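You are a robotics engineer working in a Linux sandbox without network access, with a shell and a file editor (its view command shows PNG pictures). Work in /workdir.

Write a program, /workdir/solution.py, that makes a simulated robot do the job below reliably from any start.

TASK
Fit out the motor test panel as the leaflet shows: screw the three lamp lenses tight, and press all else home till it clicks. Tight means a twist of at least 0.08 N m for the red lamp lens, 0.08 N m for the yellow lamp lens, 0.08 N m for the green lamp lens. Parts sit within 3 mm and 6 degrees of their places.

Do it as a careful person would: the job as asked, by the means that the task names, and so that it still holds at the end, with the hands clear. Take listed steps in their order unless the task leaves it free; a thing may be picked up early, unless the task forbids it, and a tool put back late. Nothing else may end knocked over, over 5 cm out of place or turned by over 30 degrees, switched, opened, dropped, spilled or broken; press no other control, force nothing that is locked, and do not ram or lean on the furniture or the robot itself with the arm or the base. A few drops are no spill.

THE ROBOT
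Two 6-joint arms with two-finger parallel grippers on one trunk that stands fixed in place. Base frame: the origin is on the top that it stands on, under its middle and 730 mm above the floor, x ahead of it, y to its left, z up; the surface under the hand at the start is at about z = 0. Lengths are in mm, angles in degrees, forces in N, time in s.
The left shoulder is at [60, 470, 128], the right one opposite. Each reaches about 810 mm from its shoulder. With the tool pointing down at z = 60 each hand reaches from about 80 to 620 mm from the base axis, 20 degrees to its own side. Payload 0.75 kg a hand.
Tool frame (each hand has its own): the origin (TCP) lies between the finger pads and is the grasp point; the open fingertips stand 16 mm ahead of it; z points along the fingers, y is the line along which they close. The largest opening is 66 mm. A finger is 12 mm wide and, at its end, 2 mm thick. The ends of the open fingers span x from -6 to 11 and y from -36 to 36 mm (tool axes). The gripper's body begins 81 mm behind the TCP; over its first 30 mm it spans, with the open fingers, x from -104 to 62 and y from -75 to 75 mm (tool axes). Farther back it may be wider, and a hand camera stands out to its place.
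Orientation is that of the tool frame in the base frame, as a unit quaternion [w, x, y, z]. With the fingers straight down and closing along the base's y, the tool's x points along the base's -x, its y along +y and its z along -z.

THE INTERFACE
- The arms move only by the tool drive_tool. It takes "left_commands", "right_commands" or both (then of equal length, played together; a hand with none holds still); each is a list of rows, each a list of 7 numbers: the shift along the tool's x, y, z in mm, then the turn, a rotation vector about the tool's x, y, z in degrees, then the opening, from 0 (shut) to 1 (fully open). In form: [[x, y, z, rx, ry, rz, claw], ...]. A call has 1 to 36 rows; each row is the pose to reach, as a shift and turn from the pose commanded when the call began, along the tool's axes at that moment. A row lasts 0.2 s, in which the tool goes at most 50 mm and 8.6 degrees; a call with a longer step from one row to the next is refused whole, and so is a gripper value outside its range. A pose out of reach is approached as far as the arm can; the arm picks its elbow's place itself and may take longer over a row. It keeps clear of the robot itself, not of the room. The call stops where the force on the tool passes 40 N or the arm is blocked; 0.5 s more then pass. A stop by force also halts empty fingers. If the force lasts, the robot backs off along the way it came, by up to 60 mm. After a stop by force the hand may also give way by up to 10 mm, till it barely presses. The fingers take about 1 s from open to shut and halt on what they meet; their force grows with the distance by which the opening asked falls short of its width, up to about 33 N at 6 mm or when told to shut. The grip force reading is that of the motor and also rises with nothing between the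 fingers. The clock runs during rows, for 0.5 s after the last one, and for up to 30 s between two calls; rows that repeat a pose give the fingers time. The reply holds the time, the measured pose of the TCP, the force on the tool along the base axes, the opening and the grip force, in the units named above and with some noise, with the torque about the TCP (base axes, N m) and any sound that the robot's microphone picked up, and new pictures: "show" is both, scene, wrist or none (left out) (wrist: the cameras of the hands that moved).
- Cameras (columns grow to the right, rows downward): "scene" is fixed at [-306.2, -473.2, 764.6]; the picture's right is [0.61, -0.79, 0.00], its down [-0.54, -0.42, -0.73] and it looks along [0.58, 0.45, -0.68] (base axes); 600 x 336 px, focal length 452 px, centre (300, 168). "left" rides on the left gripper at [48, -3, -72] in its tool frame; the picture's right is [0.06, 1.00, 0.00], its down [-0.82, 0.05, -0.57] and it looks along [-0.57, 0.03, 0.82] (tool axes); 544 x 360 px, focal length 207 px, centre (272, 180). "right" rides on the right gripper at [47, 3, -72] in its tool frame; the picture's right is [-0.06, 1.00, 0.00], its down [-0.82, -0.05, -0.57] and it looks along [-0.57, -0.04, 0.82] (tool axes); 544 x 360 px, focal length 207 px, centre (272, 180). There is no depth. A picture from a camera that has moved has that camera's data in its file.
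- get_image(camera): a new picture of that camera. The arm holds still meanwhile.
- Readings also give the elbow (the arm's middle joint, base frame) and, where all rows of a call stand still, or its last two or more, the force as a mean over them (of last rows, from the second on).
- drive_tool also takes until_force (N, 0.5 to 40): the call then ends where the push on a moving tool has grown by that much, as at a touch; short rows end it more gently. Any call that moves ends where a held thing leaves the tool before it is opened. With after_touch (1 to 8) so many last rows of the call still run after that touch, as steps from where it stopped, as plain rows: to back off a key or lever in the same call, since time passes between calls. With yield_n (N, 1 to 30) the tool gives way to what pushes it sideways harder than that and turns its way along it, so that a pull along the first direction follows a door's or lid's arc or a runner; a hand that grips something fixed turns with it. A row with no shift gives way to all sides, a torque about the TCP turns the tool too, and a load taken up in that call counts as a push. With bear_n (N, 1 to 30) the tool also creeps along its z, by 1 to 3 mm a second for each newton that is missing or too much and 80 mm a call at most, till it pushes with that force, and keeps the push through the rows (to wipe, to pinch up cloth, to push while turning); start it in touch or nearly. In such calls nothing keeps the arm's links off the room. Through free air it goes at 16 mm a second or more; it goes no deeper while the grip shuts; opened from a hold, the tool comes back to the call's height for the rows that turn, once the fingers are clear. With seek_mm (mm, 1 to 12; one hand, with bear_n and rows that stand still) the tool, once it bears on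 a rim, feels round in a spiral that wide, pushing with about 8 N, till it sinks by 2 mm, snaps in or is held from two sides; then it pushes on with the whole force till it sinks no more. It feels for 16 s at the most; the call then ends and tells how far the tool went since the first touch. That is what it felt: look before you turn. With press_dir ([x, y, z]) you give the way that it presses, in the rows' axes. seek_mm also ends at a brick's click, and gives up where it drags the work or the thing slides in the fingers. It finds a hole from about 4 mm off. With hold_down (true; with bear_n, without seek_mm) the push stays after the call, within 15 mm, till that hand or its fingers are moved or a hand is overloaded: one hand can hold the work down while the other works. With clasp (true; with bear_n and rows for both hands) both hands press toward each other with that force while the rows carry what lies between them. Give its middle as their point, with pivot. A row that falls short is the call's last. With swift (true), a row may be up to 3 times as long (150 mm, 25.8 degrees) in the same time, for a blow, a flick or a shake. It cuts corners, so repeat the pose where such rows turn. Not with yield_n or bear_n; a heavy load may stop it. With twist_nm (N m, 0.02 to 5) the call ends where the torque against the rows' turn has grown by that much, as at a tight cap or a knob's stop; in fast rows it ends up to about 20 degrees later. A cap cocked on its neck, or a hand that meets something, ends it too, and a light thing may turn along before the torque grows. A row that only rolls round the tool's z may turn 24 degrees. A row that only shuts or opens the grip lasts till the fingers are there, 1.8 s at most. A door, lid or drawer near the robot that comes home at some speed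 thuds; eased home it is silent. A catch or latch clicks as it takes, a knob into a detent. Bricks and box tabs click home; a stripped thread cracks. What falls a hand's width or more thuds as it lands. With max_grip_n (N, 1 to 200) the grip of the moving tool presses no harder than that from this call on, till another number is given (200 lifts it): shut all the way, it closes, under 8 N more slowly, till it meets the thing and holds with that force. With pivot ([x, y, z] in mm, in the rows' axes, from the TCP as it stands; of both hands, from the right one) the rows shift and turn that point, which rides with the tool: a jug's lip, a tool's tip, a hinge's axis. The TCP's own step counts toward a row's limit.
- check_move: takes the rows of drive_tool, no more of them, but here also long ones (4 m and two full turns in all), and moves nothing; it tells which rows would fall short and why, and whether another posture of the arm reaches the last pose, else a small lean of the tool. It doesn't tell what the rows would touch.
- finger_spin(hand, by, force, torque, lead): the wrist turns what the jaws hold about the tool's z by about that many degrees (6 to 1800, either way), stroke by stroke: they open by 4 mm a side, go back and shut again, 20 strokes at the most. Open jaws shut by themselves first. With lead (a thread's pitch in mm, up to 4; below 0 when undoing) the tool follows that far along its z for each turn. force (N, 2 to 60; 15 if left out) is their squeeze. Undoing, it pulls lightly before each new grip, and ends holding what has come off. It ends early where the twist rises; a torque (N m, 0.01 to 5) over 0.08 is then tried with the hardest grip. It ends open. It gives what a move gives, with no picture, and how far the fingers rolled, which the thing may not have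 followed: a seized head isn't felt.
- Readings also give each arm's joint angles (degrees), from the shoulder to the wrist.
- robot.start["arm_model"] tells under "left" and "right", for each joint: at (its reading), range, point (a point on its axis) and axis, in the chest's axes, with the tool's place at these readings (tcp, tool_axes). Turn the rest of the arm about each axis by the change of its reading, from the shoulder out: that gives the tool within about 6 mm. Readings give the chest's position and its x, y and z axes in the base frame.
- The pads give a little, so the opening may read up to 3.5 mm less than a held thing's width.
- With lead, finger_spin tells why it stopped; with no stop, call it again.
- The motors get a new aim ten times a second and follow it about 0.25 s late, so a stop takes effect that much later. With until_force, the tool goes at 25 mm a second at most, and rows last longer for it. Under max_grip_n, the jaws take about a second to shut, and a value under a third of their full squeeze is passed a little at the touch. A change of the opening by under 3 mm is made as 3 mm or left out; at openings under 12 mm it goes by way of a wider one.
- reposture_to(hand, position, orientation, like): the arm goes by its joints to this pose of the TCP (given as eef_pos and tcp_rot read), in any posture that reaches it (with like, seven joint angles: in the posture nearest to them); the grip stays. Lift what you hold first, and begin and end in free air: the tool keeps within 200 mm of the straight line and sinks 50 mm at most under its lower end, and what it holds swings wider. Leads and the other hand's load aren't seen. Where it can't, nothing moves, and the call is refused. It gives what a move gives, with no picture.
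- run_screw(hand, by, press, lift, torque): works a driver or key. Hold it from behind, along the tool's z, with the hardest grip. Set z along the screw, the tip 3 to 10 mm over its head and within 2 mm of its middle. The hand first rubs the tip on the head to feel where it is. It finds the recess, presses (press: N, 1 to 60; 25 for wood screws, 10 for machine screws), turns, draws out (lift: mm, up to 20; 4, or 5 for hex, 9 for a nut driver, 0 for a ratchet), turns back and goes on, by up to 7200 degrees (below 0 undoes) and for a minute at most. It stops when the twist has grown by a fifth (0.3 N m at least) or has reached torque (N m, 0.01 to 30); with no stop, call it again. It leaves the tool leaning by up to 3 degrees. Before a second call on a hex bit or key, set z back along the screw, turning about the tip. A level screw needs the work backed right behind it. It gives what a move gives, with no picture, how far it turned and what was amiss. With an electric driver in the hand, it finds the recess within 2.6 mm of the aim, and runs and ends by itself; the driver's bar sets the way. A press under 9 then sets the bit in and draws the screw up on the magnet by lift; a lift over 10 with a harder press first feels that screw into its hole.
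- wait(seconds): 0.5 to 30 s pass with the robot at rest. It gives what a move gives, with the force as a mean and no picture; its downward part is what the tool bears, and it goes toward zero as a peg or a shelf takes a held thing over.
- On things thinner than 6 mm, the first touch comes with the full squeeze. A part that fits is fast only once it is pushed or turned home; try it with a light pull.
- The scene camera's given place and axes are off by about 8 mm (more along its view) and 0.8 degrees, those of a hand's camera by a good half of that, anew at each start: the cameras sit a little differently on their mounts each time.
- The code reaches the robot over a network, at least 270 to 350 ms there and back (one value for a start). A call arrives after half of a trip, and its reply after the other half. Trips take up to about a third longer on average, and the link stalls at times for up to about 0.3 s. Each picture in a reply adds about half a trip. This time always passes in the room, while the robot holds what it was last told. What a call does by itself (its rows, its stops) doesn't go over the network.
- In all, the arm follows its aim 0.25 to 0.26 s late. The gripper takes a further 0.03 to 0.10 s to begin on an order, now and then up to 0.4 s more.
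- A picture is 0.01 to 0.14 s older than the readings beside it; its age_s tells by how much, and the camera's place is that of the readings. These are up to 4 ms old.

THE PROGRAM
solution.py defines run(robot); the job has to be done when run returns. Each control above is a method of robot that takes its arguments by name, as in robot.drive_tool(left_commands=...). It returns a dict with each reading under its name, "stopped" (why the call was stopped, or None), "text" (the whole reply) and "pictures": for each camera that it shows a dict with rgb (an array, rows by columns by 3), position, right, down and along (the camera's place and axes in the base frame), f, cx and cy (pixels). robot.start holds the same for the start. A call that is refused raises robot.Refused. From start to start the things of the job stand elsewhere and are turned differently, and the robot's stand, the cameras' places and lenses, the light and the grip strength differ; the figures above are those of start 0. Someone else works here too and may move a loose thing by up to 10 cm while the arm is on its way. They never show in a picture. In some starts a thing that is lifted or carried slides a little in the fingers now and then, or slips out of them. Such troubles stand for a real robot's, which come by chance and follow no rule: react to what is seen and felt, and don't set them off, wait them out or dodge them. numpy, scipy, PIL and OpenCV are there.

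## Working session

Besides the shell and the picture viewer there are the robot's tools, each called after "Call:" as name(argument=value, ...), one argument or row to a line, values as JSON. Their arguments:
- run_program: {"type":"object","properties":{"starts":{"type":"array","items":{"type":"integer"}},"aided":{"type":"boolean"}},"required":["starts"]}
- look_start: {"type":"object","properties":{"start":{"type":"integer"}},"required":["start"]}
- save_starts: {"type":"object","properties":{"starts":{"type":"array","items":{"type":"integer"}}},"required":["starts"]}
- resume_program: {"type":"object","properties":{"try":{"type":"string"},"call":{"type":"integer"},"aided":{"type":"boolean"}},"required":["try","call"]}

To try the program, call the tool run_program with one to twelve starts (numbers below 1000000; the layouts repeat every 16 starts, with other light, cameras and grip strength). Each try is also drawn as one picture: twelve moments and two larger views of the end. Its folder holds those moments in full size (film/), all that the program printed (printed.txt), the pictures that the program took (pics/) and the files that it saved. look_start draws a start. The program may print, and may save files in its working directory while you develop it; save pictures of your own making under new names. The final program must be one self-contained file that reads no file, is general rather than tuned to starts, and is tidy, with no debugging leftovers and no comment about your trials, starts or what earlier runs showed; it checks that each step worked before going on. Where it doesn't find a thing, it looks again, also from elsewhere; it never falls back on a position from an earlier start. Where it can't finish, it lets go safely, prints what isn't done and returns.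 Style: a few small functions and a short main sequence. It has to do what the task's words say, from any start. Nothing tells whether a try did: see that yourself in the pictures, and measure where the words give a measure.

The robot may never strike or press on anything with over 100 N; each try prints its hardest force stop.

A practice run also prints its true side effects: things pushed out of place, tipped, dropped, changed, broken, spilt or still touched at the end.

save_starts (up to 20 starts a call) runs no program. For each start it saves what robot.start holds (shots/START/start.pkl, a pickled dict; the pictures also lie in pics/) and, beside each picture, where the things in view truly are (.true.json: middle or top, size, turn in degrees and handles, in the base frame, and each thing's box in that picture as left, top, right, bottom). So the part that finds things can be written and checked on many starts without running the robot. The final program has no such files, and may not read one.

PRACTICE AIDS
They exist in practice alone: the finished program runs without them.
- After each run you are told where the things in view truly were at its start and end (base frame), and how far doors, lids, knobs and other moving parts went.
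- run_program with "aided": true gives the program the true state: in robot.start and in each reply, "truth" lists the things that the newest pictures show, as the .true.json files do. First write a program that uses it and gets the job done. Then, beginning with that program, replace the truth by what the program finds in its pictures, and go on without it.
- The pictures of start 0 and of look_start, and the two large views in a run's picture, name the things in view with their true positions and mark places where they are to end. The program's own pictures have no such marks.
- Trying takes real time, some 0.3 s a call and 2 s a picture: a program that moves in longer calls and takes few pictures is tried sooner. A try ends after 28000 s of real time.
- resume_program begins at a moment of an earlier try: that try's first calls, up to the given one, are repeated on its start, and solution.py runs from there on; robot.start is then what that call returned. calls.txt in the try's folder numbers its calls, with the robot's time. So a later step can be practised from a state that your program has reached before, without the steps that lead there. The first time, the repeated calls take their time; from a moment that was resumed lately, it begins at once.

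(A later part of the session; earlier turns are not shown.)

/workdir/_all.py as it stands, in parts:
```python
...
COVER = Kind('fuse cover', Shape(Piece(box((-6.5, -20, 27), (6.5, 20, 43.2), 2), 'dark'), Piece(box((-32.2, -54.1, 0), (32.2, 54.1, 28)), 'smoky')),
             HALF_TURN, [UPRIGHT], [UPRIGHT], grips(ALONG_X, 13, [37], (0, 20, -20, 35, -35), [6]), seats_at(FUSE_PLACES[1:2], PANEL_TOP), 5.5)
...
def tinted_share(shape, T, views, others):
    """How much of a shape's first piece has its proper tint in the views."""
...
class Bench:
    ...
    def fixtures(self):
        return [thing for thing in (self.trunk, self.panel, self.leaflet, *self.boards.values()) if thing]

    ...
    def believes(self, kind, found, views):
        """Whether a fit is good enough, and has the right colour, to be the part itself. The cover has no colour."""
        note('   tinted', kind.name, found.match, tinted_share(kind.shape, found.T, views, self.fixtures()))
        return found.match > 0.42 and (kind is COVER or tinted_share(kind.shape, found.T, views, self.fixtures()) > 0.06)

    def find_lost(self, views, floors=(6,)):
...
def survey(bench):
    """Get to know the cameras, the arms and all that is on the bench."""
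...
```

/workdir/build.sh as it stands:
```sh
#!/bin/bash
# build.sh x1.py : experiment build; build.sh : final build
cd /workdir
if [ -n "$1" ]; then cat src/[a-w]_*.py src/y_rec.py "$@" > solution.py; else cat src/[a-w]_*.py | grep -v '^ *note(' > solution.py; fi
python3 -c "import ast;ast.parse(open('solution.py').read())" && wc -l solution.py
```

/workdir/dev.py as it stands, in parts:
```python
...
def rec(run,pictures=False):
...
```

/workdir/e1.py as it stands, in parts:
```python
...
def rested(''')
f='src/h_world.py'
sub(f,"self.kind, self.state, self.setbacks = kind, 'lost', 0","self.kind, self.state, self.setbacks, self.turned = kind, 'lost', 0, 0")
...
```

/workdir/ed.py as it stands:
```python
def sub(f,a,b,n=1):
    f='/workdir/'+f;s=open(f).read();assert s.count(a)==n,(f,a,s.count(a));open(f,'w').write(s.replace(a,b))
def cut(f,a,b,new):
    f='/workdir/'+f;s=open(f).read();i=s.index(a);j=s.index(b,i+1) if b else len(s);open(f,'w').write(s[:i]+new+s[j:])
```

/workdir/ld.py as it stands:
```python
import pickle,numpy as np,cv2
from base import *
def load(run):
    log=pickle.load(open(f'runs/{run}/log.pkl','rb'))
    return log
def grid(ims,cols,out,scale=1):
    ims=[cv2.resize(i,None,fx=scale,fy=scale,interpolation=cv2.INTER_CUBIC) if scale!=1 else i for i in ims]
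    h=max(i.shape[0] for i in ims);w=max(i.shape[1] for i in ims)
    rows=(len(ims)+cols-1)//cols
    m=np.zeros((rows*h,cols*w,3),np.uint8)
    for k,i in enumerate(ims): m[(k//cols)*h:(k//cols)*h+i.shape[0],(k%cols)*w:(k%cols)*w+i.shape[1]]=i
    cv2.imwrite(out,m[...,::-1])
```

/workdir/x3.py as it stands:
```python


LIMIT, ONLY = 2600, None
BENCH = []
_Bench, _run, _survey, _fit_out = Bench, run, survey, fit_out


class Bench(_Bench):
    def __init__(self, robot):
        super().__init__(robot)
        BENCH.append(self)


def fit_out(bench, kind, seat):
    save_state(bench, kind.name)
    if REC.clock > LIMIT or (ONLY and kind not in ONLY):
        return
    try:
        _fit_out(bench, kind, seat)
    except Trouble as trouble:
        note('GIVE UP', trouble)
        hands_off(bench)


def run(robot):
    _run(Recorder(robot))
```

```bash
cd /workdir; cat > rp.py <<'EOF'
"""a robot that replays a recording"""
import pickle,cv2
def rec_all(run):
    f=open('/workdir/runs/%s/rec.pkl'%run,'rb');out=[]
    while True:
        try: n,a,r=pickle.load(f)
        except EOFError: return out
        if isinstance(r,dict): out.append((n,a,r))
class Done(BaseException): pass
def full(x): return dict(x,pictures={k:{**p,'rgb':cv2.imdecode(p['rgb'],1)} for k,p in x['pictures'].items()})
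class Replay:
    class Refused(Exception): pass
    def __init__(s,r,n=0,last=10**6): s.r,s.n,s.last=r,n,last; s.start=full(r[n][2])
    def __getattr__(s,name):
        def call(**a):
            s.n+=1
            if s.n>s.last or s.n>=len(s.r) or s.r[s.n][0]!=name: raise Done
            return full(s.r[s.n][2])
        return call
EOF
cat > t28.py <<'EOF'
import dev
from dev import *
from rp import *
def note(*w,**k):
    if w[0]=='   find' and w[1]=='fuse cover': print('    %.2f %d'%w[2:4],w[4])
    if w[0]=='survey': print('  lost',w[1])
dev.note=note
for run in sys.argv[1:]:
    print(run,flush=True)
    B=Bench(Replay(rec_all(run))); survey(B)
EOF
(python3 t28.py 015_start80 015_start84 015_start88 015_start89 015_start90 > /tmp/a.txt &  python3 t28.py 015_start91 015_start92 015_start93 015_start94 015_start95 > /tmp/b.txt; wait); cat /tmp/a.txt /tmp/b.txt
```

```text
015_start80
    0.81 412 [353.4  451.88  31.1 ]
    0.44 155 [247.66 -94.95  15.1 ]
    0.38 207 [337.9  -93.75  19.67]
    0.31 225 [243.11 200.78  20.27]
    0.24 285 [ 338.07 -314.97   22.47]
    0.23 322 [ 273.96 -348.99   33.74]
    0.23 356 [376.09 -94.87  25.39]
    0.19 249 [ 318.28 -136.26   26.74]
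    0.18 333 [ 273.31 -348.33   28.77]
    0.18 326 [ 330.93 -247.87   26.37]
    0.18 342 [ 314.7  -360.48   27.62]
    0.18 337 [ 405.31 -308.95   26.22]
    0.17 337 [ 348.22 -213.36   23.93]
    0.17 341 [ 270.41 -316.47   24.45]
    0.16 286 [ 345.2  -351.76   27.71]
    0.15 271 [ 530.48 -160.5    27.15]
    0.15 297 [ 336.13 -173.43   29.07]
    0.15 354 [ 377.06 -319.15   27.01]
    0.14 281 [ 334.88 -304.5    27.99]
    0.13 269 [363.65 214.91  25.91]
    0.13 340 [195.01 210.87  24.31]
    0.13 306 [ 189.09 -302.75   25.81]
    0.12 365 [ 217.87 -183.85   27.55]
    0.12 371 [ 398.23 -376.32   26.97]
    0.12 269 [364.11 213.88  27.09]
    0.11 349 [ 215.37 -392.44   25.84]
    0.11 349 [387.67 170.61  25.85]
    0.11 328 [ 484.61 -145.93   25.42]
    0.09 235 [338.5  232.7   27.23]
    0.09 209 [ 215.61 -560.19   26.71]
    0.07 380 [403.27 292.98  24.15]
  lost []
015_start84
    0.75 427 [442.97 270.18  26.69]
    0.22 246 [ 252.93 -100.58   25.41]
    0.22 240 [ 523.11 -242.45   28.18]
    0.21 344 [ 412.87 -110.19   28.41]
    0.21 304 [ 484.76 -265.15   21.79]
    0.20 207 [ 380.53 -101.91   22.51]
    0.20 243 [372.83 214.08  25.01]
    0.19 350 [ 277.55 -414.2    21.24]
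    0.19 374 [437.08 -22.99  27.76]
    0.19 370 [437.04  48.94  28.11]
    0.18 368 [437.56  57.17  28.09]
    0.17 368 [435.53 136.41  28.83]
    0.16 262 [246.61 208.89  20.88]
    0.16 500 [ 199.4  -186.05   21.4 ]
    0.16 423 [ 359.66 -329.64   30.04]
    0.16 354 [ 397.27 -195.43   26.66]
    0.14 361 [ 385.69 -225.97   20.14]
    0.14 252 [ 279.57 -184.66   25.07]
    0.14 268 [346.37 210.6   25.02]
    0.14 327 [ 476.52 -311.75   27.65]
    0.14 276 [ 291.04 -305.99   26.04]
    0.13 343 [ 279.88 -371.11   22.45]
    0.13 305 [ 240.45 -343.57   25.59]
    0.12 435 [ 431.89 -240.16   27.86]
    0.12 461 [ 190.5  -125.89   22.32]
    0.12 403 [ 444.16 -176.16   26.04]
    0.10 162 [ 202.72 -503.62   27.92]
    0.09 160 [ 198.99 -528.51   27.95]
    0.09 352 [ 482.49 -309.34   22.94]
    0.09 410 [ 443.43 -184.15   26.59]
  lost []
015_start88
    0.87 455 [440.66 392.3   29.4 ]
    0.48 222 [385.4  -95.56  12.1 ]
    0.26 433 [ 393.85 -211.46   29.04]
    0.23 342 [411.59 -97.06  26.33]
    0.21 317 [ 371.22 -288.54   24.87]
    0.20 418 [ 381.37 -161.84   29.69]
    0.20 222 [ 323.26 -305.88   25.39]
    0.19 153 [ 337.41 -101.75   25.23]
    0.18 404 [ 384.81 -262.48   28.68]
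    0.17 342 [ 332.12 -320.96   25.24]
    0.17 215 [ 356.91 -113.05   25.9 ]
    0.17 380 [ 415.59 -195.74   27.77]
    0.17 326 [328.69 517.93  25.66]
    0.16 369 [ 204.96 -314.38   24.41]
    0.16 333 [ 381.8  -306.78   30.33]
    0.16 353 [349.65 525.98  22.85]
    0.16 350 [ 440.13 -353.72   26.7 ]
    0.16 340 [ 436.7  -285.1    25.99]
    0.14 525 [ 197.53 -200.63   26.23]
    0.14 353 [ 376.6  -374.39   28.81]
    0.14 347 [ 439.34 -355.72   30.71]
    0.13 384 [ 280.01 -380.05   26.75]
    0.13 520 [ 204.42 -160.96   22.94]
    0.13 371 [208.79  21.8   25.25]
    0.12 299 [ 319.03 -353.92   27.62]
    0.12 440 [339.18 541.31  24.18]
    0.11 324 [404.19 225.67  28.61]
    0.11 238 [ 507.   -635.19   27.12]
    0.10 310 [ 251.29 -246.94   26.3 ]
    0.09 266 [363.6  228.52  28.18]
    0.08 332 [434.93  71.64  26.56]
    0.08 236 [ 415.96 -628.06   26.78]
    0.07 332 [ 215.53 -371.91   27.45]
    0.02 323 [338.02 296.57  26.87]
  lost []
015_start89
    0.87 352 [346.99 375.66  30.85]
    0.48 409 [350.57 384.15  31.47]
    0.29 260 [ 361.26 -419.51   31.12]
    0.27 286 [ 344.39 -379.73   27.65]
    0.25 292 [ 345.6  -427.88   26.14]
    0.24 286 [ 355.21 -327.5    26.57]
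    0.23 295 [ 276.54 -422.     29.88]
    0.22 352 [ 378.2  -349.73   25.07]
    0.21 287 [ 289.57 -479.96   28.53]
    0.20 322 [ 288.5  -456.45   25.57]
    0.19 219 [ 335.72 -474.08   23.51]
    0.18 308 [ 270.95 -479.82   25.43]
    0.18 311 [ 378.87 -429.4    27.75]
    0.16 411 [ 385.08 -200.72   25.77]
    0.16 371 [ 169.53 -293.63   24.4 ]
    0.16 412 [ 412.38 -270.33   22.41]
    0.16 320 [ 392.75 -452.14   25.21]
    0.15 309 [214.02 109.89  28.62]
    0.15 316 [ 354.07 -234.85   24.39]
    0.15 356 [ 343.38 -288.79   25.89]
    0.15 359 [350.15 195.41  24.3 ]
    0.14 329 [ 399.46 -387.67   24.05]
    0.13 384 [224.87 136.21  21.44]
    0.12 188 [ 506.41 -271.82   27.55]
    0.11 255 [ 244.4  -464.29   24.48]
    0.11 416 [ 403.73 -241.03   22.14]
    0.09 245 [ 213.03 -483.34   26.39]
    0.09 347 [ 408.51 -454.2    29.22]
    0.09 402 [392.07  94.42  25.34]
    0.09 479 [398.79 220.96  26.19]
    0.08 385 [ 380.34 -236.75   25.06]
    0.08 261 [315.7  127.17  26.3 ]
    0.08 402 [396.79 292.64  26.11]
    0.06 296 [357.97 126.03  26.79]
  lost []
015_start90
    0.89 357 [353.34 513.19  30.49]
    0.33 215 [375.38  -4.29  24.95]
    0.31 394 [ 481.76 -232.27   27.64]
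    0.26 379 [398.83 -28.26  27.2 ]
    0.23 304 [ 449.59 -185.06   24.38]
    0.23 391 [395.69 -76.83  26.87]
    0.22 321 [ 449.17 -155.66   28.44]
    0.21 302 [ 451.73 -202.35   22.55]
    0.19 422 [ 293.49 -261.21   30.51]
    0.19 427 [ 400.4  -205.45   27.55]
    0.19 408 [ 391.43 -102.99   30.27]
    0.19 454 [ 391.27 -140.49   34.  ]
    0.18 320 [ 438.79 -181.86   23.99]
    0.17 337 [ 318.19 -211.01   24.11]
    0.17 374 [ 273.27 -235.12   24.02]
    0.17 474 [410.27 -28.23  27.3 ]
    0.17 177 [189.86 610.4   26.98]
    0.17 435 [441.98  56.01  31.8 ]
    0.15 351 [442.83 142.6   27.51]
    0.15 313 [ 464.85 -229.39   24.95]
    0.15 339 [441.89 124.87  29.76]
    0.14 404 [498.26 -56.49  29.07]
    0.14 223 [ 326.55 -114.95   26.58]
    0.13 428 [213.7   38.47  26.74]
    0.13 425 [ 400.76 -262.1    27.4 ]
    0.13 434 [ 366.24 -264.73   25.05]
    0.13 425 [ 395.17 -243.91   22.76]
    0.12 325 [ 317.53 -242.54   22.58]
    0.12 384 [ 354.84 -268.1    24.34]
    0.11 366 [ 421.66 -114.57   26.36]
    0.11 347 [499.78 -81.4   26.23]
    0.10 303 [ 499.29 -243.64   26.96]
    0.06 428 [220.62 -16.03  25.35]
    0.06 284 [439.19 186.76  24.37]
  lost []
015_start91
    0.91 422 [461.2  408.05  28.74]
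    0.29 258 [239.88 -96.78  22.13]
    0.28 159 [ 284.48 -103.09   15.46]
    0.28 339 [ 395.98 -344.93   20.9 ]
    0.26 324 [345.37 193.18  31.68]
    0.25 363 [417.58 -96.68  26.47]
    0.25 363 [ 396.   -212.77   27.17]
    0.23 241 [ 307.89 -123.3    26.21]
    0.22 426 [ 395.33 -250.8    31.69]
    0.21 324 [ 434.12 -323.96   26.84]
    0.20 315 [ 312.54 -352.01   29.44]
    0.19 247 [ 506.17 -241.1    25.14]
    0.19 354 [442.47  71.18  28.59]
    0.19 365 [ 280.75 -395.76   20.36]
    0.19 442 [ 398.27 -186.52   32.51]
    0.19 293 [ 223.29 -581.5    25.52]
    0.18 324 [ 261.79 -143.39   27.17]
    0.18 344 [ 334.79 -379.07   26.54]
    0.17 326 [ 261.58 -143.15   27.09]
    0.17 369 [ 333.04 -305.44   28.58]
    0.15 256 [ 297.43 -304.08   26.21]
    0.15 387 [ 284.22 -379.52   27.25]
    0.15 260 [ 315.11 -316.51   27.58]
    0.14 343 [ 380.25 -314.55   25.77]
    0.14 421 [442.93 157.94  26.92]
    0.14 384 [ 416.68 -365.67   22.09]
    0.14 353 [391.21 195.35  26.38]
    0.13 401 [215.3  -15.46  25.78]
    0.13 389 [ 260.79 -373.78   28.33]
    0.13 310 [ 439.69 -257.67   23.2 ]
    0.12 273 [346.68 209.07  28.8 ]
    0.11 443 [ 470.93 -375.72   26.37]
    0.11 402 [ 455.3  -375.64   23.03]
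    0.10 557 [ 163.31 -185.99   25.8 ]
    0.10 389 [ 230.12 -365.05   26.43]
    0.09 246 [ 489.12 -630.78   26.15]
    0.08 236 [ 198.8  -544.3    27.71]
    0.08 399 [495.31  18.88  29.21]
    0.07 286 [ 332.3  -643.59   27.07]
    0.07 323 [482.67 302.59  26.41]
    0.06 295 [384.08 209.68  24.65]
    0.06 465 [ 395.05 -513.21   28.35]
    0.06 503 [ 137.94 -154.34   27.9 ]
    0.06 139 [ 423.05 -622.26   27.75]
    0.04 352 [297.7  489.03  26.4 ]
  lost []
015_start92
    0.84 393 [447.46 426.27  25.31]
    0.44 413 [443.36 437.08  24.04]
    0.25 261 [ 384.75 -144.3    18.75]
    0.25 335 [ 211.23 -306.23   21.12]
    0.24 323 [ 399.63 -263.57   22.52]
    0.24 416 [ 209.69 -277.64   21.44]
    0.20 335 [ 452.01 -296.7    28.48]
    0.20 303 [ 326.55 -202.12   25.63]
    0.20 412 [ 399.36 -224.64   20.03]
    0.20 386 [209.2  261.43  17.39]
    0.18 396 [395.87 182.4   25.89]
    0.17 367 [ 387.97 -378.51   26.19]
    0.17 417 [208.85 256.34  18.67]
    0.16 305 [ 254.27 -220.71   24.47]
    0.15 335 [ 209.08 -229.61   21.6 ]
    0.14 296 [ 370.74 -160.35   28.11]
    0.14 351 [ 317.57 -364.01   26.87]
    0.14 302 [ 405.22 -370.7    20.41]
    0.14 423 [ 251.42 -464.27   24.77]
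    0.13 327 [ 376.34 -173.97   26.81]
    0.13 353 [444.52 -37.45  29.4 ]
    0.13 386 [443.75 -93.26  29.95]
    0.13 358 [ 209.95 -355.74   27.36]
    0.13 352 [443.87  38.09  28.16]
    0.12 299 [ 221.17 -413.33   24.34]
    0.11 375 [219.02  26.87  24.1 ]
    0.11 267 [364.8  164.87  25.08]
    0.11 308 [ 292.28 -418.73   25.26]
    0.09 377 [ 256.11 -419.24   27.43]
    0.07 421 [207.42 185.97  28.47]
    0.07 463 [214.46 196.78  25.93]
    0.06 275 [ 470.   -347.96   24.72]
    0.00 188 [ 200.02 -548.39   27.77]
  lost []
015_start93
    0.84 345 [341.98 391.81  30.83]
    0.25 274 [ 324.13 -327.36   21.51]
    0.25 331 [ 342.43 -180.56   31.26]
    0.25 80 [ 68.61 331.34  27.28]
    0.22 366 [ 340.33 -219.92   27.02]
    0.20 369 [446.46 241.26  24.17]
    0.20 306 [ 322.12 -257.8    27.39]
    0.18 396 [ 297.45 -385.11   25.24]
    0.18 410 [ 353.28 -324.12   26.27]
    0.16 339 [ 339.3  -310.86   31.23]
    0.16 389 [ 399.14 -161.9    20.17]
    0.15 277 [ 184.9  -399.38   26.87]
    0.14 407 [ 263.5  -355.3    28.87]
    0.13 330 [ 263.53 -190.18   27.78]
    0.13 418 [ 396.31 -144.15   24.84]
    0.13 337 [ 256.67 -310.37   22.94]
    0.13 420 [ 391.64 -307.07   26.28]
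    0.13 358 [450.78 247.55  24.09]
    0.13 386 [ 353.95 -425.34   24.39]
    0.12 396 [199.09 227.02  25.99]
    0.12 339 [ 235.67 -576.6    27.13]
    0.12 369 [384.56 167.88  28.09]
    0.12 495 [ 393.27 -292.77   23.85]
    0.11 472 [ 377.04 -428.26   21.7 ]
    0.11 324 [305.09 466.83  28.07]
    0.10 422 [ 394.46 -238.61   24.71]
    0.09 433 [401.12 284.47  24.71]
    0.09 336 [ 224.9  -382.94   29.33]
    0.08 394 [ 355.01 -385.78   31.79]
    0.07 367 [373.44 211.19  21.08]
    0.07 390 [171.57 206.37  27.39]
    0.07 445 [ 398.94 -284.92   23.73]
    0.07 449 [ 401.05 -255.03   24.26]
    0.06 267 [333.58 221.17  25.44]
    0.06 440 [ 363.77 -468.34   27.38]
    0.03 196 [ 315.41 -620.42   26.54]
    0.03 193 [ 203.93 -552.67   27.88]
    0.02 316 [ 395.68 -636.02   27.26]
  lost []
015_start94
    0.90 447 [445.79 410.78  31.91]
    0.34 221 [390.96 -40.12  16.53]
    0.28 250 [288.42 -45.21  17.89]
    0.27 317 [ 390.38 -159.43   25.95]
    0.23 380 [ 400.25 -160.55   24.52]
    0.23 400 [ 456.16 -161.83   23.33]
    0.22 424 [ 456.01 -168.5    24.57]
    0.22 300 [274.07 247.2   28.31]
    0.21 286 [372.14 -69.93  27.52]
    0.20 391 [ 455.64 -162.23   23.48]
    0.20 300 [ 453.22 -219.95   24.08]
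    0.20 382 [ 409.14 -198.63   29.25]
    0.20 276 [ 341.72 -228.53   26.81]
    0.19 252 [ 453.15 -264.44   24.95]
    0.19 415 [ 447.8 -209.9   30.4]
    0.17 234 [ 332.45 -247.66   21.67]
    0.17 253 [368.4  272.04  23.67]
    0.17 306 [ 458.77 -229.05   26.67]
    0.16 315 [ 452.69 -276.07   26.41]
    0.16 452 [ 393.77 -259.2    26.52]
    0.16 373 [ 352.75 -259.9    25.33]
    0.16 388 [222.69  -7.35  21.27]
    0.16 419 [ 404.25 -306.33   27.93]
    0.15 259 [361.51 269.87  19.91]
    0.13 408 [ 394.29 -112.14   25.18]
    0.12 327 [446.07 184.52  26.1 ]
    0.11 233 [ 566.11 -192.2    27.47]
    0.11 219 [358.14 469.83  23.51]
    0.11 381 [ 452.23 -115.65   25.74]
    0.11 368 [ 452.62 -301.92   26.85]
    0.10 377 [ 212.18 -277.79   27.86]
    0.10 319 [445.46 109.43  28.16]
    0.09 388 [ 271.19 -307.87   28.43]
    0.09 411 [218.42 -54.69  23.  ]
    0.08 361 [ 214.88 -317.99   28.62]
    0.08 356 [507.5  121.39  27.69]
    0.08 369 [229.53 -56.63  24.82]
    0.08 415 [ 294.73 -305.21   28.42]
    0.07 419 [218.93 -91.51  29.19]
    0.07 346 [ 462.1  -117.15   23.31]
    0.07 375 [ 430.6  -307.12   25.57]
  lost []
015_start95
    0.74 437 [460.09 386.67  29.04]
    0.45 327 [388.1  156.98  19.02]
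    0.43 171 [ 292.82 -141.62   12.29]
    0.42 231 [ 380.1  -139.15   18.87]
    0.35 367 [ 427.61 -139.95   11.29]
    0.28 333 [209.7  323.69  17.47]
    0.23 469 [ 400.16 -340.81   27.69]
    0.22 339 [ 400.71 -332.77   24.46]
    0.16 375 [ 326.62 -356.95   29.21]
    0.16 396 [ 403.88 -263.32   29.26]
    0.16 290 [ 354.1  -370.58   21.79]
    0.16 380 [445.73  27.09  27.9 ]
    0.15 387 [445.82 -26.72  30.08]
    0.15 322 [ 405.57 -283.8    25.55]
    0.15 308 [490.41 291.59  24.26]
    0.13 348 [441.57 132.65  30.62]
    0.13 395 [ 375.94 -246.98   25.46]
    0.13 385 [ 174.14 -274.21   23.28]
    0.12 426 [ 456.24 -320.52   28.46]
    0.12 396 [ 455.3  -303.56   28.25]
    0.12 414 [ 455.89 -355.78   28.82]
    0.12 349 [ 446.61 -361.42   27.9 ]
    0.10 295 [ 344.1  -403.4    25.01]
    0.10 360 [ 278.9  -415.07   27.39]
    0.07 322 [393.13 178.39  30.06]
    0.07 309 [ 402.94 -219.11   16.76]
    0.02 211 [ 433.13 -668.42   25.43]
    0.00 204 [ 203.41 -520.11   27.35]
  lost []
```

```bash
cd /workdir; python3 - <<'EOF'
from ed import *
sub('src/h_world.py','''        return found.match > 0.42 and (kind is COVER or tinted_share(kind.shape, found.T, views, self.fixtures()) > 0.06)
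''','''        return found.match > 0.5 if kind is COVER else found.match > 0.42 and tinted_share(kind.shape, found.T, views, self.fixtures()) > 0.06
''')
EOF
python3 -m pyflakes _all.py 2>/dev/null | head; ./build.sh x3.py; cp -r src old/src_016
cat > dryrun.py <<'EOF'
import dev
from dev import *
from rp import *
dev.note=lambda *a,**k:None
r=rec_all('015_start93')
R=Replay(r)
try: dev.run(R)
except Done: print('diverged or ended at',R.n,len(r))
EOF
time python3 dryrun.py
```

```text
1878 solution.py
diverged or ended at 287 527
real	1m7.293s
user	1m7.114s
sys	0m0.256s
```

Call:
run_program(
  starts=[96,97,98,99,100,101,102,103,104,105],
  aided=true,
)

```text
start 96: the program ran to its end; ended at 1608 s after 650 calls; force stops 0; side effects: none; picture: runs/016_start96/film.png
truly, at the start (base frame, mm): cartridge fuse middle [344.0, 235.0, 16.0], turned 83.0 degrees; cartridge fuse middle [148.0, 327.0, 7.0], turned 131.0 degrees; cartridge fuse middle [187.0, 240.0, 16.0], turned -121.0 degrees; fuse cover middle [353.0, 449.0, 31.0], turned -66.0 degrees; black capacitor middle [371.0, 285.0, 27.0], turned 117.0 degrees; white capacitor middle [239.0, 378.0, 24.0], turned -97.0 degrees; link plug middle [282.0, -387.0, 7.0], turned 142.0 degrees; link plug middle [223.0, -183.0, 16.0], turned -107.0 degrees; link plug middle [186.0, -239.0, 16.0], turned 98.0 degrees; orange relay middle [189.0, -327.0, 26.0], turned -92.0 degrees; blue timer middle [389.0, -355.0, 26.0], turned -57.0 degrees; red lamp lens middle [275.0, -183.0, 22.0], turned 15.0 degrees; yellow lamp lens middle [321.0, -104.0, 13.0], turned -2.0 degrees; green lamp lens middle [217.0, -379.0, 13.0], turned 146.0 degrees; test panel middle [280.0, 50.0, 26.0],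 turned -90.0 degrees; relay board middle [285.0, -245.0, 10.0], turned -90.0 degrees
truly, at the end (base frame, mm): cartridge fuse middle [279.0, 123.0, 48.0], turned -90.0 degrees; cartridge fuse middle [279.0, 159.0, 49.0], turned 90.0 degrees; cartridge fuse middle [279.0, 87.0, 48.0], turned -90.0 degrees; fuse cover middle [280.0, 123.0, 54.0], turned -90.0 degrees; black capacitor middle [352.0, 154.0, 62.0], turned -99.0 degrees; white capacitor middle [352.0, 94.0, 58.0], turned -172.0 degrees; link plug middle [280.0, -56.0, 49.0], turned -91.0 degrees; link plug middle [280.0, -21.0, 49.0], turned -89.0 degrees; link plug middle [280.0, 14.0, 49.0], turned -90.0 degrees; orange relay middle [352.0, 14.0, 62.0], turned -90.0 degrees; blue timer middle [352.0, -50.0, 63.0], turned -90.0 degrees; red lamp lens middle [208.0, 124.0, 50.0], turned 26.0 degrees; yellow lamp lens middle [208.0, 49.0, 50.0], turned -49.0 degrees; green lamp lens middle [208.0, -26.0, 50.0], turned 135.0 degrees; fuse board middle [285.0, 345.0, 12.0], turned -90.0 degrees; relay board middle [285.0, -245.0, 10.0], turned -90.0 degrees
the fuse is not in its socket; trying again
the yellow lamp lens is not in its socket; trying again
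All parts are home and the lenses are tight.

start 97: the program ran to its end; ended at 1460 s after 613 calls; force stops 1, the hardest at 40 N; side effects: none; picture: runs/016_start97/film.png
truly, at the start (base frame, mm): cartridge fuse middle [234.0, 204.0, 16.0], turned 6.0 degrees; cartridge fuse middle [160.0, 192.0, 7.0], turned -164.0 degrees; cartridge fuse middle [211.0, 405.0, 16.0], turned 48.0 degrees; fuse cover middle [404.0, 416.0, 27.0], turned -135.0 degrees; black capacitor middle [314.0, 202.0, 27.0], turned 110.0 degrees; white capacitor middle [285.0, 405.0, 24.0], turned 87.0 degrees; link plug middle [153.0, -328.0, 7.0], turned 167.0 degrees; link plug middle [166.0, -201.0, 9.0], turned -180.0 degrees; link plug middle [277.0, -353.0, 26.0], turned 137.0 degrees; orange relay middle [353.0, -432.0, 17.0], turned -11.0 degrees; blue timer middle [277.0, -235.0, 26.0], turned 155.0 degrees; yellow lamp lens middle [412.0, -202.0, 13.0], turned 17.0 degrees; green lamp lens middle [410.0, -424.0, 13.0], turned -174.0 degrees; test panel middle [280.0, 0.0, 26.0], turned -90.0 degrees; test panel leaflet middle [570.0, -36.0, 133.0], turned -90.0 degrees; relay board middle [285.0, -295.0, 10.0], turned -90.0 degrees
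truly, at the end (base frame, mm): cartridge fuse middle [280.0, 110.0, 48.0], turned -90.0 degrees; cartridge fuse middle [280.0, 74.0, 48.0], turned 90.0 degrees; cartridge fuse middle [280.0, 38.0, 48.0], turned 90.0 degrees; fuse cover middle [280.0, 74.0, 54.0], turned 90.0 degrees; black capacitor middle [352.0, 105.0, 62.0], turned 102.0 degrees; white capacitor middle [352.0, 45.0, 58.0], turned 110.0 degrees; link plug middle [280.0, -105.0, 49.0], turned -90.0 degrees; link plug middle [280.0, -70.0, 49.0], turned -91.0 degrees; link plug middle [280.0, -35.0, 49.0], turned -90.0 degrees; orange relay middle [352.0, -35.0, 62.0], turned -90.0 degrees; blue timer middle [352.0, -100.0, 63.0], turned -90.0 degrees; red lamp lens middle [208.0, 75.0, 50.0], turned 43.0 degrees; yellow lamp lens middle [208.0, 0.0, 50.0], turned 50.0 degrees; green lamp lens middle [208.0, -75.0, 50.0], turned -84.0 degrees; relay board middle [285.0, -295.0, 10.0], turned -90.0 degrees; fuse board middle [288.0, 296.0, 12.0], turned -92.0 degrees
the fuse is not in its socket; trying again
the fuse could only be put back; trying again
All parts are home and the lenses are tight.

start 98: the program ran to its end; ended at 1477 s after 599 calls; force stops 1, the hardest at 40 N; side effects: none; picture: runs/016_start98/film.png
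truly, at the start (base frame, mm): cartridge fuse middle [191.0, 395.0, 7.0], turned -12.0 degrees; cartridge fuse middle [225.0, 421.0, 16.0], turned 5.0 degrees; cartridge fuse middle [391.0, 301.0, 16.0], turned 11.0 degrees; fuse cover middle [328.0, 425.0, 31.0], turned 108.0 degrees; black capacitor middle [332.0, 238.0, 27.0], turned 16.0 degrees; white capacitor middle [446.0, 445.0, 20.0], turned 54.0 degrees; link plug middle [293.0, -381.0, 7.0], turned -99.0 degrees; link plug middle [211.0, -184.0, 16.0], turned -160.0 degrees; link plug middle [143.0, -208.0, 7.0], turned 163.0 degrees; orange relay middle [420.0, -321.0, 22.0], turned 26.0 degrees; blue timer middle [128.0, -313.0, 17.0], turned -168.0 degrees; red lamp lens middle [270.0, -158.0, 22.0], turned -132.0 degrees; yellow lamp lens middle [415.0, -257.0, 13.0], turned -107.0 degrees; green lamp lens middle [204.0, -376.0, 13.0], turned 58.0 degrees; test panel middle [280.0, 50.0, 26.0], turned -90.0 degrees; relay board middle [285.0, -245.0, 10.0], turned -90.0 degrees
truly, at the end (base frame, mm): cartridge fuse middle [280.0, 160.0, 48.0], turned -90.0 degrees; cartridge fuse middle [280.0, 124.0, 48.0], turned -90.0 degrees; cartridge fuse middle [280.0, 88.0, 49.0], turned -90.0 degrees; fuse cover middle [280.0, 124.0, 54.0], turned 90.0 degrees; black capacitor middle [352.0, 155.0, 62.0], turned -121.0 degrees; white capacitor middle [352.0, 95.0, 58.0], turned -161.0 degrees; link plug middle [280.0, 15.0, 49.0], turned -91.0 degrees; link plug middle [280.0, -20.0, 49.0], turned -89.0 degrees; link plug middle [280.0, -55.0, 49.0], turned -89.0 degrees; orange relay middle [352.0, 15.0, 62.0], turned -90.0 degrees; blue timer middle [352.0, -50.0, 63.0], turned -90.0 degrees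; red lamp lens middle [208.0, 125.0, 50.0], turned -111.0 degrees; yellow lamp lens middle [208.0, 50.0, 50.0], turned -23.0 degrees; green lamp lens middle [208.0, -25.0, 50.0], turned 37.0 degrees; fuse board middle [318.0, 350.0, 12.0], turned -88.0 degrees; relay board middle [282.0, -245.0, 10.0], turned -91.0 degrees
the right hand was stopped: stopped in row 5 (right hand): the held thing left the tool; the commanded pose is now the measured one; trying again
the left hand was stopped: a pose is out of reach; trying again
the left hand was stopped: a pose is out of reach; trying again
All parts are home and the lenses are tight.

start 99: the program ran to its end; ended at 2844 s after 1029 calls; force stops 12, the hardest at 58 N; side effects: none; picture: runs/016_start99/film.png
truly, at the start (base frame, mm): cartridge fuse middle [372.0, 208.0, 16.0], turned 2.0 degrees; cartridge fuse middle [270.0, 429.0, 13.0], turned 175.0 degrees; cartridge fuse middle [257.0, 318.0, 16.0], turned 134.0 degrees; fuse cover middle [386.0, 372.0, 31.0], turned -76.0 degrees; black capacitor middle [251.0, 255.0, 27.0], turned -34.0 degrees; white capacitor middle [415.0, 246.0, 24.0], turned 126.0 degrees; link plug middle [277.0, -309.0, 16.0], turned -161.0 degrees; link plug middle [408.0, -328.0, 16.0], turned 58.0 degrees; link plug middle [472.0, -429.0, 7.0], turned -4.0 degrees; orange relay middle [219.0, -258.0, 25.0], turned -174.0 degrees; blue timer middle [345.0, -264.0, 26.0], turned 16.0 degrees; red lamp lens middle [251.0, -383.0, 22.0], turned 168.0 degrees; yellow lamp lens middle [288.0, -241.0, 22.0], turned -141.0 degrees; green lamp lens middle [445.0, -258.0, 22.0], turned -134.0 degrees; relay board middle [341.0, -309.0, 10.0], turned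 -84.0 degrees; test panel middle [330.0, 0.0, 26.0], turned -90.0 degrees
truly, at the end (base frame, mm): cartridge fuse middle [377.0, 186.0, 16.0], turned 2.0 degrees; cartridge fuse middle [330.0, 74.0, 48.0], turned 90.0 degrees; cartridge fuse middle [330.0, 110.0, 48.0], turned -90.0 degrees; fuse cover middle [400.0, 362.0, 31.0], turned -77.0 degrees; black capacitor middle [276.0, 239.0, 27.0], turned -31.0 degrees; white capacitor middle [421.0, 242.0, 24.0], turned 125.0 degrees; link plug middle [277.0, -309.0, 16.0], turned -92.0 degrees; link plug middle [408.0, -328.0, 16.0], turned 1.0 degrees; link plug middle [472.0, -429.0, 7.0], turned -4.0 degrees; orange relay middle [402.0, -35.0, 61.0], turned -90.0 degrees; blue timer middle [402.0, -100.0, 63.0], turned -90.0 degrees; red lamp lens middle [251.0, -383.0, 22.0], turned 168.0 degrees; yellow lamp lens middle [288.0, -241.0, 22.0], turned -141.0 degrees; relay board middle [341.0, -309.0, 10.0], turned -84.0 degrees; fuse board middle [370.0, 295.0, 12.0], turned -90.0 degrees
re it was; trying again
the left hand was stopped: stopped in row 4 (left hand): the force on the tool passed its limit at 47 N (the readings are from after the stop); the commanded pose is now the measured one; trying again
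the fuse is not where it was; trying again
the left hand was stopped: stopped in row 4 (left hand): the force on the tool passed its limit at 45 N (the readings are from after the stop); the commanded pose is now the measured one; trying again
the fuse has moved; trying again
the fuse is not where it was; trying again
the fuse has moved; trying again
the fingers met something on their way to the fuse; trying again
the left hand was stopped: stopped in row 4 (left hand): the force on the tool passed its limit at 48 N (the readings are from after the stop); the commanded pose is now the measured one; trying again
the left hand was stopped: stopped in row 6 (left hand): the force on the tool passed its limit at 41 N (the readings are from after the stop); the commanded pose is now the measured one; trying again
the fingers met something on their way to the fuse; trying again
the fuse has moved; trying again
the fuse is not where it was; trying again
the fuse is not where it was; trying again
the fuse is not where it was; trying again
the fuse has moved; trying again
the left hand was stopped: stopped in row 4 (left hand): the force on the tool passed its limit at 47 N (the readings are from after the stop); the commanded pose is now the measured one; trying again
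the fuse has moved; trying again
the fingers met something on their way to the fuse; trying again
the fuse is not where it was; trying again
the fingers met something on their way to the fuse; trying again
the fingers met something on their way to the fuse; trying again
the left hand was stopped: stopped in row 4 (left hand): the force on the tool passed its limit at 47 N (the readings are from after the stop); the commanded pose is now the measured one; trying again
the fingers met something on their way to the fuse; trying again
the left hand was stopped: stopped in row 4 (left hand): the force on the tool passed its limit at 48 N (the readings are from after the stop); the commanded pose is now the measured one; trying again
the fuse is not where it was; trying again
the fuse is not where it was; trying again
Not done: black capacitor, white capacitor, orange relay, blue timer, fuse, fuse cover, link plug, link plug, link plug, red lamp lens, yellow lamp lens, green lamp lens

start 100: the program ran to its end; ended at 1354 s after 559 calls; force stops 1, the hardest at 40 N; side effects: none; picture: runs/016_start100/film.png
truly, at the start (base frame, mm): cartridge fuse middle [230.0, 278.0, 16.0], turned 146.0 degrees; cartridge fuse middle [280.0, 233.0, 16.0], turned 169.0 degrees; cartridge fuse middle [369.0, 354.0, 16.0], turned 82.0 degrees; fuse cover middle [449.0, 265.0, 27.0], turned -106.0 degrees; black capacitor middle [360.0, 269.0, 27.0], turned 134.0 degrees; white capacitor middle [277.0, 483.0, 20.0], turned 98.0 degrees; link plug middle [452.0, -214.0, 12.0], turned -5.0 degrees; link plug middle [224.0, -260.0, 16.0], turned 158.0 degrees; link plug middle [197.0, -153.0, 7.0], turned -31.0 degrees; orange relay middle [288.0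, -154.0, 26.0], turned -142.0 degrees; blue timer middle [222.0, -329.0, 26.0], turned 40.0 degrees; red lamp lens middle [319.0, -267.0, 22.0], turned 42.0 degrees; yellow lamp lens middle [278.0, -407.0, 12.0], turned 3.0 degrees; green lamp lens middle [497.0, -311.0, 13.0], turned 76.0 degrees; relay board middle [322.0, -249.0, 10.0], turned -99.0 degrees; test panel middle [330.0, 50.0, 26.0], turned -90.0 degrees
truly, at the end (base frame, mm): cartridge fuse middle [330.0, 160.0, 48.0], turned -90.0 degrees; cartridge fuse middle [330.0, 88.0, 48.0], turned -90.0 degrees; cartridge fuse middle [330.0, 124.0, 48.0], turned -90.0 degrees; fuse cover middle [330.0, 124.0, 54.0], turned -90.0 degrees; black capacitor middle [403.0, 155.0, 62.0], turned 31.0 degrees; white capacitor middle [402.0, 95.0, 58.0], turned -158.0 degrees; link plug middle [330.0, -55.0, 49.0], turned -90.0 degrees; link plug middle [330.0, -20.0, 49.0], turned -91.0 degrees; link plug middle [330.0, 15.0, 49.0], turned -90.0 degrees; orange relay middle [402.0, 15.0, 62.0], turned -90.0 degrees; blue timer middle [402.0, -50.0, 63.0], turned -90.0 degrees; red lamp lens middle [258.0, 125.0, 50.0], turned 93.0 degrees; yellow lamp lens middle [258.0, 50.0, 50.0], turned 6.0 degrees; green lamp lens middle [258.0, -25.0, 50.0], turned 73.0 degrees; fuse board middle [335.0, 345.0, 12.0], turned -90.0 degrees; relay board middle [322.0, -249.0, 10.0], turned -99.0 degrees
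All parts are home and the lenses are tight.

start 101: the program ran to its end; ended at 1252 s after 511 calls; force stops 0; side effects: none; picture: runs/016_start101/film.png
truly, at the start (base frame, mm): cartridge fuse middle [437.0, 331.0, 7.0], turned 19.0 degrees; cartridge fuse middle [286.0, 445.0, 16.0], turned -31.0 degrees; cartridge fuse middle [240.0, 310.0, 20.0], turned -90.0 degrees; fuse cover middle [380.0, 428.0, 31.0], turned -7.0 degrees; black capacitor middle [308.0, 259.0, 18.0], turned -91.0 degrees; white capacitor middle [198.0, 495.0, 24.0], turned -21.0 degrees; link plug middle [324.0, -269.0, 26.0], turned 98.0 degrees; link plug middle [212.0, -292.0, 16.0], turned -26.0 degrees; link plug middle [417.0, -269.0, 7.0], turned 81.0 degrees; orange relay middle [306.0, -204.0, 26.0], turned 88.0 degrees; blue timer middle [151.0, -223.0, 22.0], turned 175.0 degrees; red lamp lens middle [287.0, -89.0, 22.0], turned -153.0 degrees; yellow lamp lens middle [409.0, -187.0, 17.0], turned 152.0 degrees; green lamp lens middle [276.0, -329.0, 13.0], turned 170.0 degrees; relay board middle [285.0, -195.0, 10.0], turned -90.0 degrees; test panel middle [280.0, 100.0, 26.0], turned -90.0 degrees
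truly, at the end (base frame, mm): cartridge fuse middle [280.0, 174.0, 48.0], turned -90.0 degrees; cartridge fuse middle [280.0, 210.0, 48.0], turned -90.0 degrees; cartridge fuse middle [279.0, 138.0, 48.0], turned -90.0 degrees; fuse cover middle [280.0, 174.0, 54.0], turned -90.0 degrees; black capacitor middle [352.0, 206.0, 63.0], turned 31.0 degrees; white capacitor middle [352.0, 145.0, 58.0], turned 180.0 degrees; link plug middle [280.0, 65.0, 49.0], turned 90.0 degrees; link plug middle [280.0, 30.0, 49.0], turned -90.0 degrees; link plug middle [280.0, -5.0, 49.0], turned -90.0 degrees; orange relay middle [352.0, 64.0, 62.0], turned -90.0 degrees; blue timer middle [352.0, 0.0, 63.0], turned -90.0 degrees; red lamp lens middle [208.0, 175.0, 50.0], turned -172.0 degrees; yellow lamp lens middle [208.0, 100.0, 50.0], turned -132.0 degrees; green lamp lens middle [208.0, 25.0, 50.0], turned 165.0 degrees; fuse board middle [285.0, 395.0, 12.0], turned -90.0 degrees; relay board middle [285.0, -195.0, 10.0], turned -90.0 degrees
All parts are home and the lenses are tight.

start 102: the program ran to its end; ended at 1403 s after 572 calls; force stops 0; side effects: none; picture: runs/016_start102/film.png
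truly, at the start (base frame, mm): cartridge fuse middle [214.0, 227.0, 16.0], turned -177.0 degrees; cartridge fuse middle [288.0, 343.0, 16.0], turned 29.0 degrees; cartridge fuse middle [188.0, 287.0, 12.0], turned -105.0 degrees; fuse cover middle [373.0, 412.0, 31.0], turned -58.0 degrees; black capacitor middle [348.0, 190.0, 27.0], turned 39.0 degrees; white capacitor middle [207.0, 360.0, 24.0], turned 52.0 degrees; link plug middle [425.0, -355.0, 7.0], turned 135.0 degrees; link plug middle [306.0, -184.0, 16.0], turned 133.0 degrees; link plug middle [310.0, -312.0, 16.0], turned -139.0 degrees; orange relay middle [224.0, -438.0, 17.0], turned -19.0 degrees; blue timer middle [182.0, -328.0, 26.0], turned 145.0 degrees; red lamp lens middle [409.0, -409.0, 13.0], turned -171.0 degrees; yellow lamp lens middle [316.0, -404.0, 22.0], turned -143.0 degrees; green lamp lens middle [148.0, -150.0, 12.0], turned -17.0 degrees; test panel middle [280.0, 0.0, 26.0], turned -90.0 degrees; relay board middle [285.0, -295.0, 10.0], turned -90.0 degrees
truly, at the end (base frame, mm): cartridge fuse middle [279.0, 110.0, 48.0], turned -90.0 degrees; cartridge fuse middle [280.0, 74.0, 48.0], turned -90.0 degrees; cartridge fuse middle [280.0, 38.0, 48.0], turned 90.0 degrees; fuse cover middle [280.0, 74.0, 54.0], turned -90.0 degrees; black capacitor middle [352.0, 105.0, 63.0], turned 62.0 degrees; white capacitor middle [352.0, 45.0, 58.0], turned -174.0 degrees; link plug middle [280.0, -70.0, 49.0], turned -90.0 degrees; link plug middle [280.0, -105.0, 49.0], turned -90.0 degrees; link plug middle [280.0, -35.0, 49.0], turned -91.0 degrees; orange relay middle [352.0, -35.0, 61.0], turned -90.0 degrees; blue timer middle [352.0, -100.0, 63.0], turned -90.0 degrees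; red lamp lens middle [208.0, 74.0, 50.0], turned -139.0 degrees; yellow lamp lens middle [208.0, -1.0, 50.0], turned -175.0 degrees; green lamp lens middle [208.0, -76.0, 50.0], turned 66.0 degrees; relay board middle [283.0, -295.0, 10.0], turned -91.0 degrees; fuse board middle [317.0, 299.0, 12.0], turned -87.0 degrees
All parts are home and the lenses are tight.

start 103: the program ran to its end; ended at 1276 s after 529 calls; force stops 0; side effects: none; picture: runs/016_start103/film.png
truly, at the start (base frame, mm): cartridge fuse middle [294.0, 151.0, 7.0], turned -87.0 degrees; cartridge fuse middle [242.0, 277.0, 16.0], turned -95.0 degrees; fuse cover middle [315.0, 388.0, 31.0], turned 36.0 degrees; black capacitor middle [170.0, 233.0, 18.0], turned 176.0 degrees; white capacitor middle [546.0, 366.0, 15.0], turned 38.0 degrees; link plug middle [213.0, -240.0, 9.0], turned 178.0 degrees; link plug middle [352.0, -249.0, 16.0], turned -100.0 degrees; link plug middle [420.0, -319.0, 16.0], turned -74.0 degrees; orange relay middle [230.0, -368.0, 26.0], turned -72.0 degrees; blue timer middle [316.0, -371.0, 40.0], turned -94.0 degrees; red lamp lens middle [333.0, -189.0, 22.0], turned 52.0 degrees; yellow lamp lens middle [327.0, -316.0, 22.0], turned 22.0 degrees; green lamp lens middle [304.0, -244.0, 22.0], turned -16.0 degrees; test panel middle [330.0, 0.0, 26.0], turned -90.0 degrees; fuse board middle [335.0, 295.0, 12.0], turned -90.0 degrees; relay board middle [330.0, -297.0, 10.0], turned -94.0 degrees
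truly, at the end (base frame, mm): cartridge fuse middle [329.0, 110.0, 48.0], turned 90.0 degrees; cartridge fuse middle [329.0, 38.0, 48.0], turned -90.0 degrees; cartridge fuse middle [329.0, 74.0, 48.0], turned 90.0 degrees; fuse cover middle [330.0, 74.0, 54.0], turned -90.0 degrees; black capacitor middle [402.0, 106.0, 63.0], turned -160.0 degrees; white capacitor middle [402.0, 45.0, 58.0], turned 174.0 degrees; link plug middle [330.0, -70.0, 49.0], turned -90.0 degrees; link plug middle [330.0, -105.0, 49.0], turned -90.0 degrees; link plug middle [330.0, -35.0, 49.0], turned -90.0 degrees; orange relay middle [402.0, -35.0, 61.0], turned -90.0 degrees; blue timer middle [402.0, -100.0, 63.0], turned -90.0 degrees; red lamp lens middle [258.0, 75.0, 50.0], turned 85.0 degrees; yellow lamp lens middle [258.0, 0.0, 50.0], turned 69.0 degrees; green lamp lens middle [258.0, -75.0, 50.0], turned -47.0 degrees; relay board middle [330.0, -297.0, 10.0], turned -94.0 degrees; fuse board middle [335.0, 295.0, 12.0], turned -90.0 degrees
All parts are home and the lenses are tight.

start 104: the program ran to its end; ended at 1306 s after 558 calls; force stops 2, the hardest at 40 N; side effects: none; picture: runs/016_start104/film.png
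truly, at the start (base frame, mm): cartridge fuse middle [265.0, 352.0, 19.0], turned -87.0 degrees; cartridge fuse middle [175.0, 358.0, 7.0], turned 7.0 degrees; cartridge fuse middle [326.0, 307.0, 16.0], turned 127.0 degrees; fuse cover middle [446.0, 391.0, 29.0], turned -20.0 degrees; black capacitor middle [420.0, 250.0, 27.0], turned -173.0 degrees; white capacitor middle [331.0, 558.0, 15.0], turned -79.0 degrees; link plug middle [430.0, -180.0, 16.0], turned -9.0 degrees; link plug middle [373.0, -272.0, 16.0], turned -126.0 degrees; link plug middle [243.0, -235.0, 16.0], turned 91.0 degrees; orange relay middle [441.0, -324.0, 26.0], turned -4.0 degrees; blue timer middle [301.0, -235.0, 26.0], turned -40.0 degrees; red lamp lens middle [343.0, -117.0, 17.0], turned 171.0 degrees; yellow lamp lens middle [433.0, -262.0, 22.0], turned -61.0 degrees; test panel middle [330.0, 50.0, 26.0], turned -90.0 degrees; relay board middle [335.0, -245.0, 10.0], turned -90.0 degrees; fuse board middle [320.0, 351.0, 12.0], turned -86.0 degrees
truly, at the end (base frame, mm): cartridge fuse middle [329.0, 160.0, 48.0], turned -90.0 degrees; cartridge fuse middle [330.0, 124.0, 48.0], turned 91.0 degrees; cartridge fuse middle [329.0, 88.0, 48.0], turned 90.0 degrees; fuse cover middle [330.0, 124.0, 54.0], turned -90.0 degrees; black capacitor middle [400.0, 155.0, 63.0], turned -130.0 degrees; white capacitor middle [402.0, 95.0, 58.0], turned 22.0 degrees; link plug middle [330.0, 15.0, 49.0], turned -91.0 degrees; link plug middle [330.0, -20.0, 49.0], turned -91.0 degrees; link plug middle [330.0, -55.0, 49.0], turned -90.0 degrees; orange relay middle [402.0, 15.0, 61.0], turned -90.0 degrees; blue timer middle [402.0, -50.0, 63.0], turned -90.0 degrees; red lamp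 lens middle [258.0, 125.0, 50.0], turned 150.0 degrees; yellow lamp lens middle [258.0, 50.0, 50.0], turned -5.0 degrees; fuse board middle [320.0, 351.0, 12.0], turned -86.0 degrees; relay board middle [335.0, -245.0, 10.0], turned -90.0 degrees
the link plug is not where it was; trying again
All parts are home and the lenses are tight.

start 105: the program ran to its end; ended at 1453 s after 589 calls; force stops 1, the hardest at 40 N; side effects: none; picture: runs/016_start105/film.png
truly, at the start (base frame, mm): cartridge fuse middle [279.0, 156.0, 16.0], turned 39.0 degrees; cartridge fuse middle [407.0, 222.0, 7.0], turned 178.0 degrees; cartridge fuse middle [179.0, 219.0, 16.0], turned -160.0 degrees; fuse cover middle [341.0, 376.0, 31.0], turned -114.0 degrees; black capacitor middle [171.0, 333.0, 27.0], turned 150.0 degrees; white capacitor middle [319.0, 219.0, 24.0], turned -150.0 degrees; link plug middle [388.0, -211.0, 7.0], turned 95.0 degrees; link plug middle [216.0, -487.0, 12.0], turned -111.0 degrees; link plug middle [341.0, -233.0, 12.0], turned 90.0 degrees; orange relay middle [395.0, -433.0, 26.0], turned 17.0 degrees; blue timer middle [302.0, -499.0, 21.0], turned -68.0 degrees; red lamp lens middle [384.0, -369.0, 22.0], turned -176.0 degrees; yellow lamp lens middle [168.0, -262.0, 17.0], turned -76.0 degrees; green lamp lens middle [330.0, -397.0, 22.0], turned 162.0 degrees; test panel middle [280.0, -50.0, 26.0], turned -90.0 degrees; test panel leaflet middle [556.0, -63.0, 133.0], turned -95.0 degrees
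truly, at the end (base frame, mm): cartridge fuse middle [280.0, 24.0, 48.0], turned -90.0 degrees; cartridge fuse middle [280.0, 60.0, 48.0], turned -90.0 degrees; cartridge fuse middle [280.0, -12.0, 48.0], turned -90.0 degrees; fuse cover middle [280.0, 24.0, 54.0], turned 90.0 degrees; black capacitor middle [352.0, 55.0, 62.0], turned 51.0 degrees; white capacitor middle [352.0, -5.0, 58.0], turned -161.0 degrees; link plug middle [280.0, -85.0, 49.0], turned -90.0 degrees; link plug middle [280.0, -155.0, 49.0], turned -90.0 degrees; link plug middle [280.0, -120.0, 49.0], turned -90.0 degrees; orange relay middle [352.0, -85.0, 61.0], turned -90.0 degrees; blue timer middle [352.0, -150.0, 63.0], turned -90.0 degrees; red lamp lens middle [208.0, 25.0, 50.0], turned -123.0 degrees; yellow lamp lens middle [208.0, -50.0, 50.0], turned -8.0 degrees; green lamp lens middle [208.0, -125.0, 50.0], turned 153.0 degrees; relay board middle [295.0, -338.0, 10.0], turned -94.0 degrees; fuse board middle [276.0, 262.0, 12.0], turned -88.0 degrees
the black capacitor is not where it was; trying again
the white capacitor does not go in; trying again
the grip on the link plug missed; trying again
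the grip on the link plug missed; trying again
the link plug is not where it was; trying again
the green lamp lens is not where it was; trying again
the fingers met something on their way to the green lamp lens; trying again
the fingers met something on their way to the green lamp lens; trying again
All parts are home and the lenses are tight.
```

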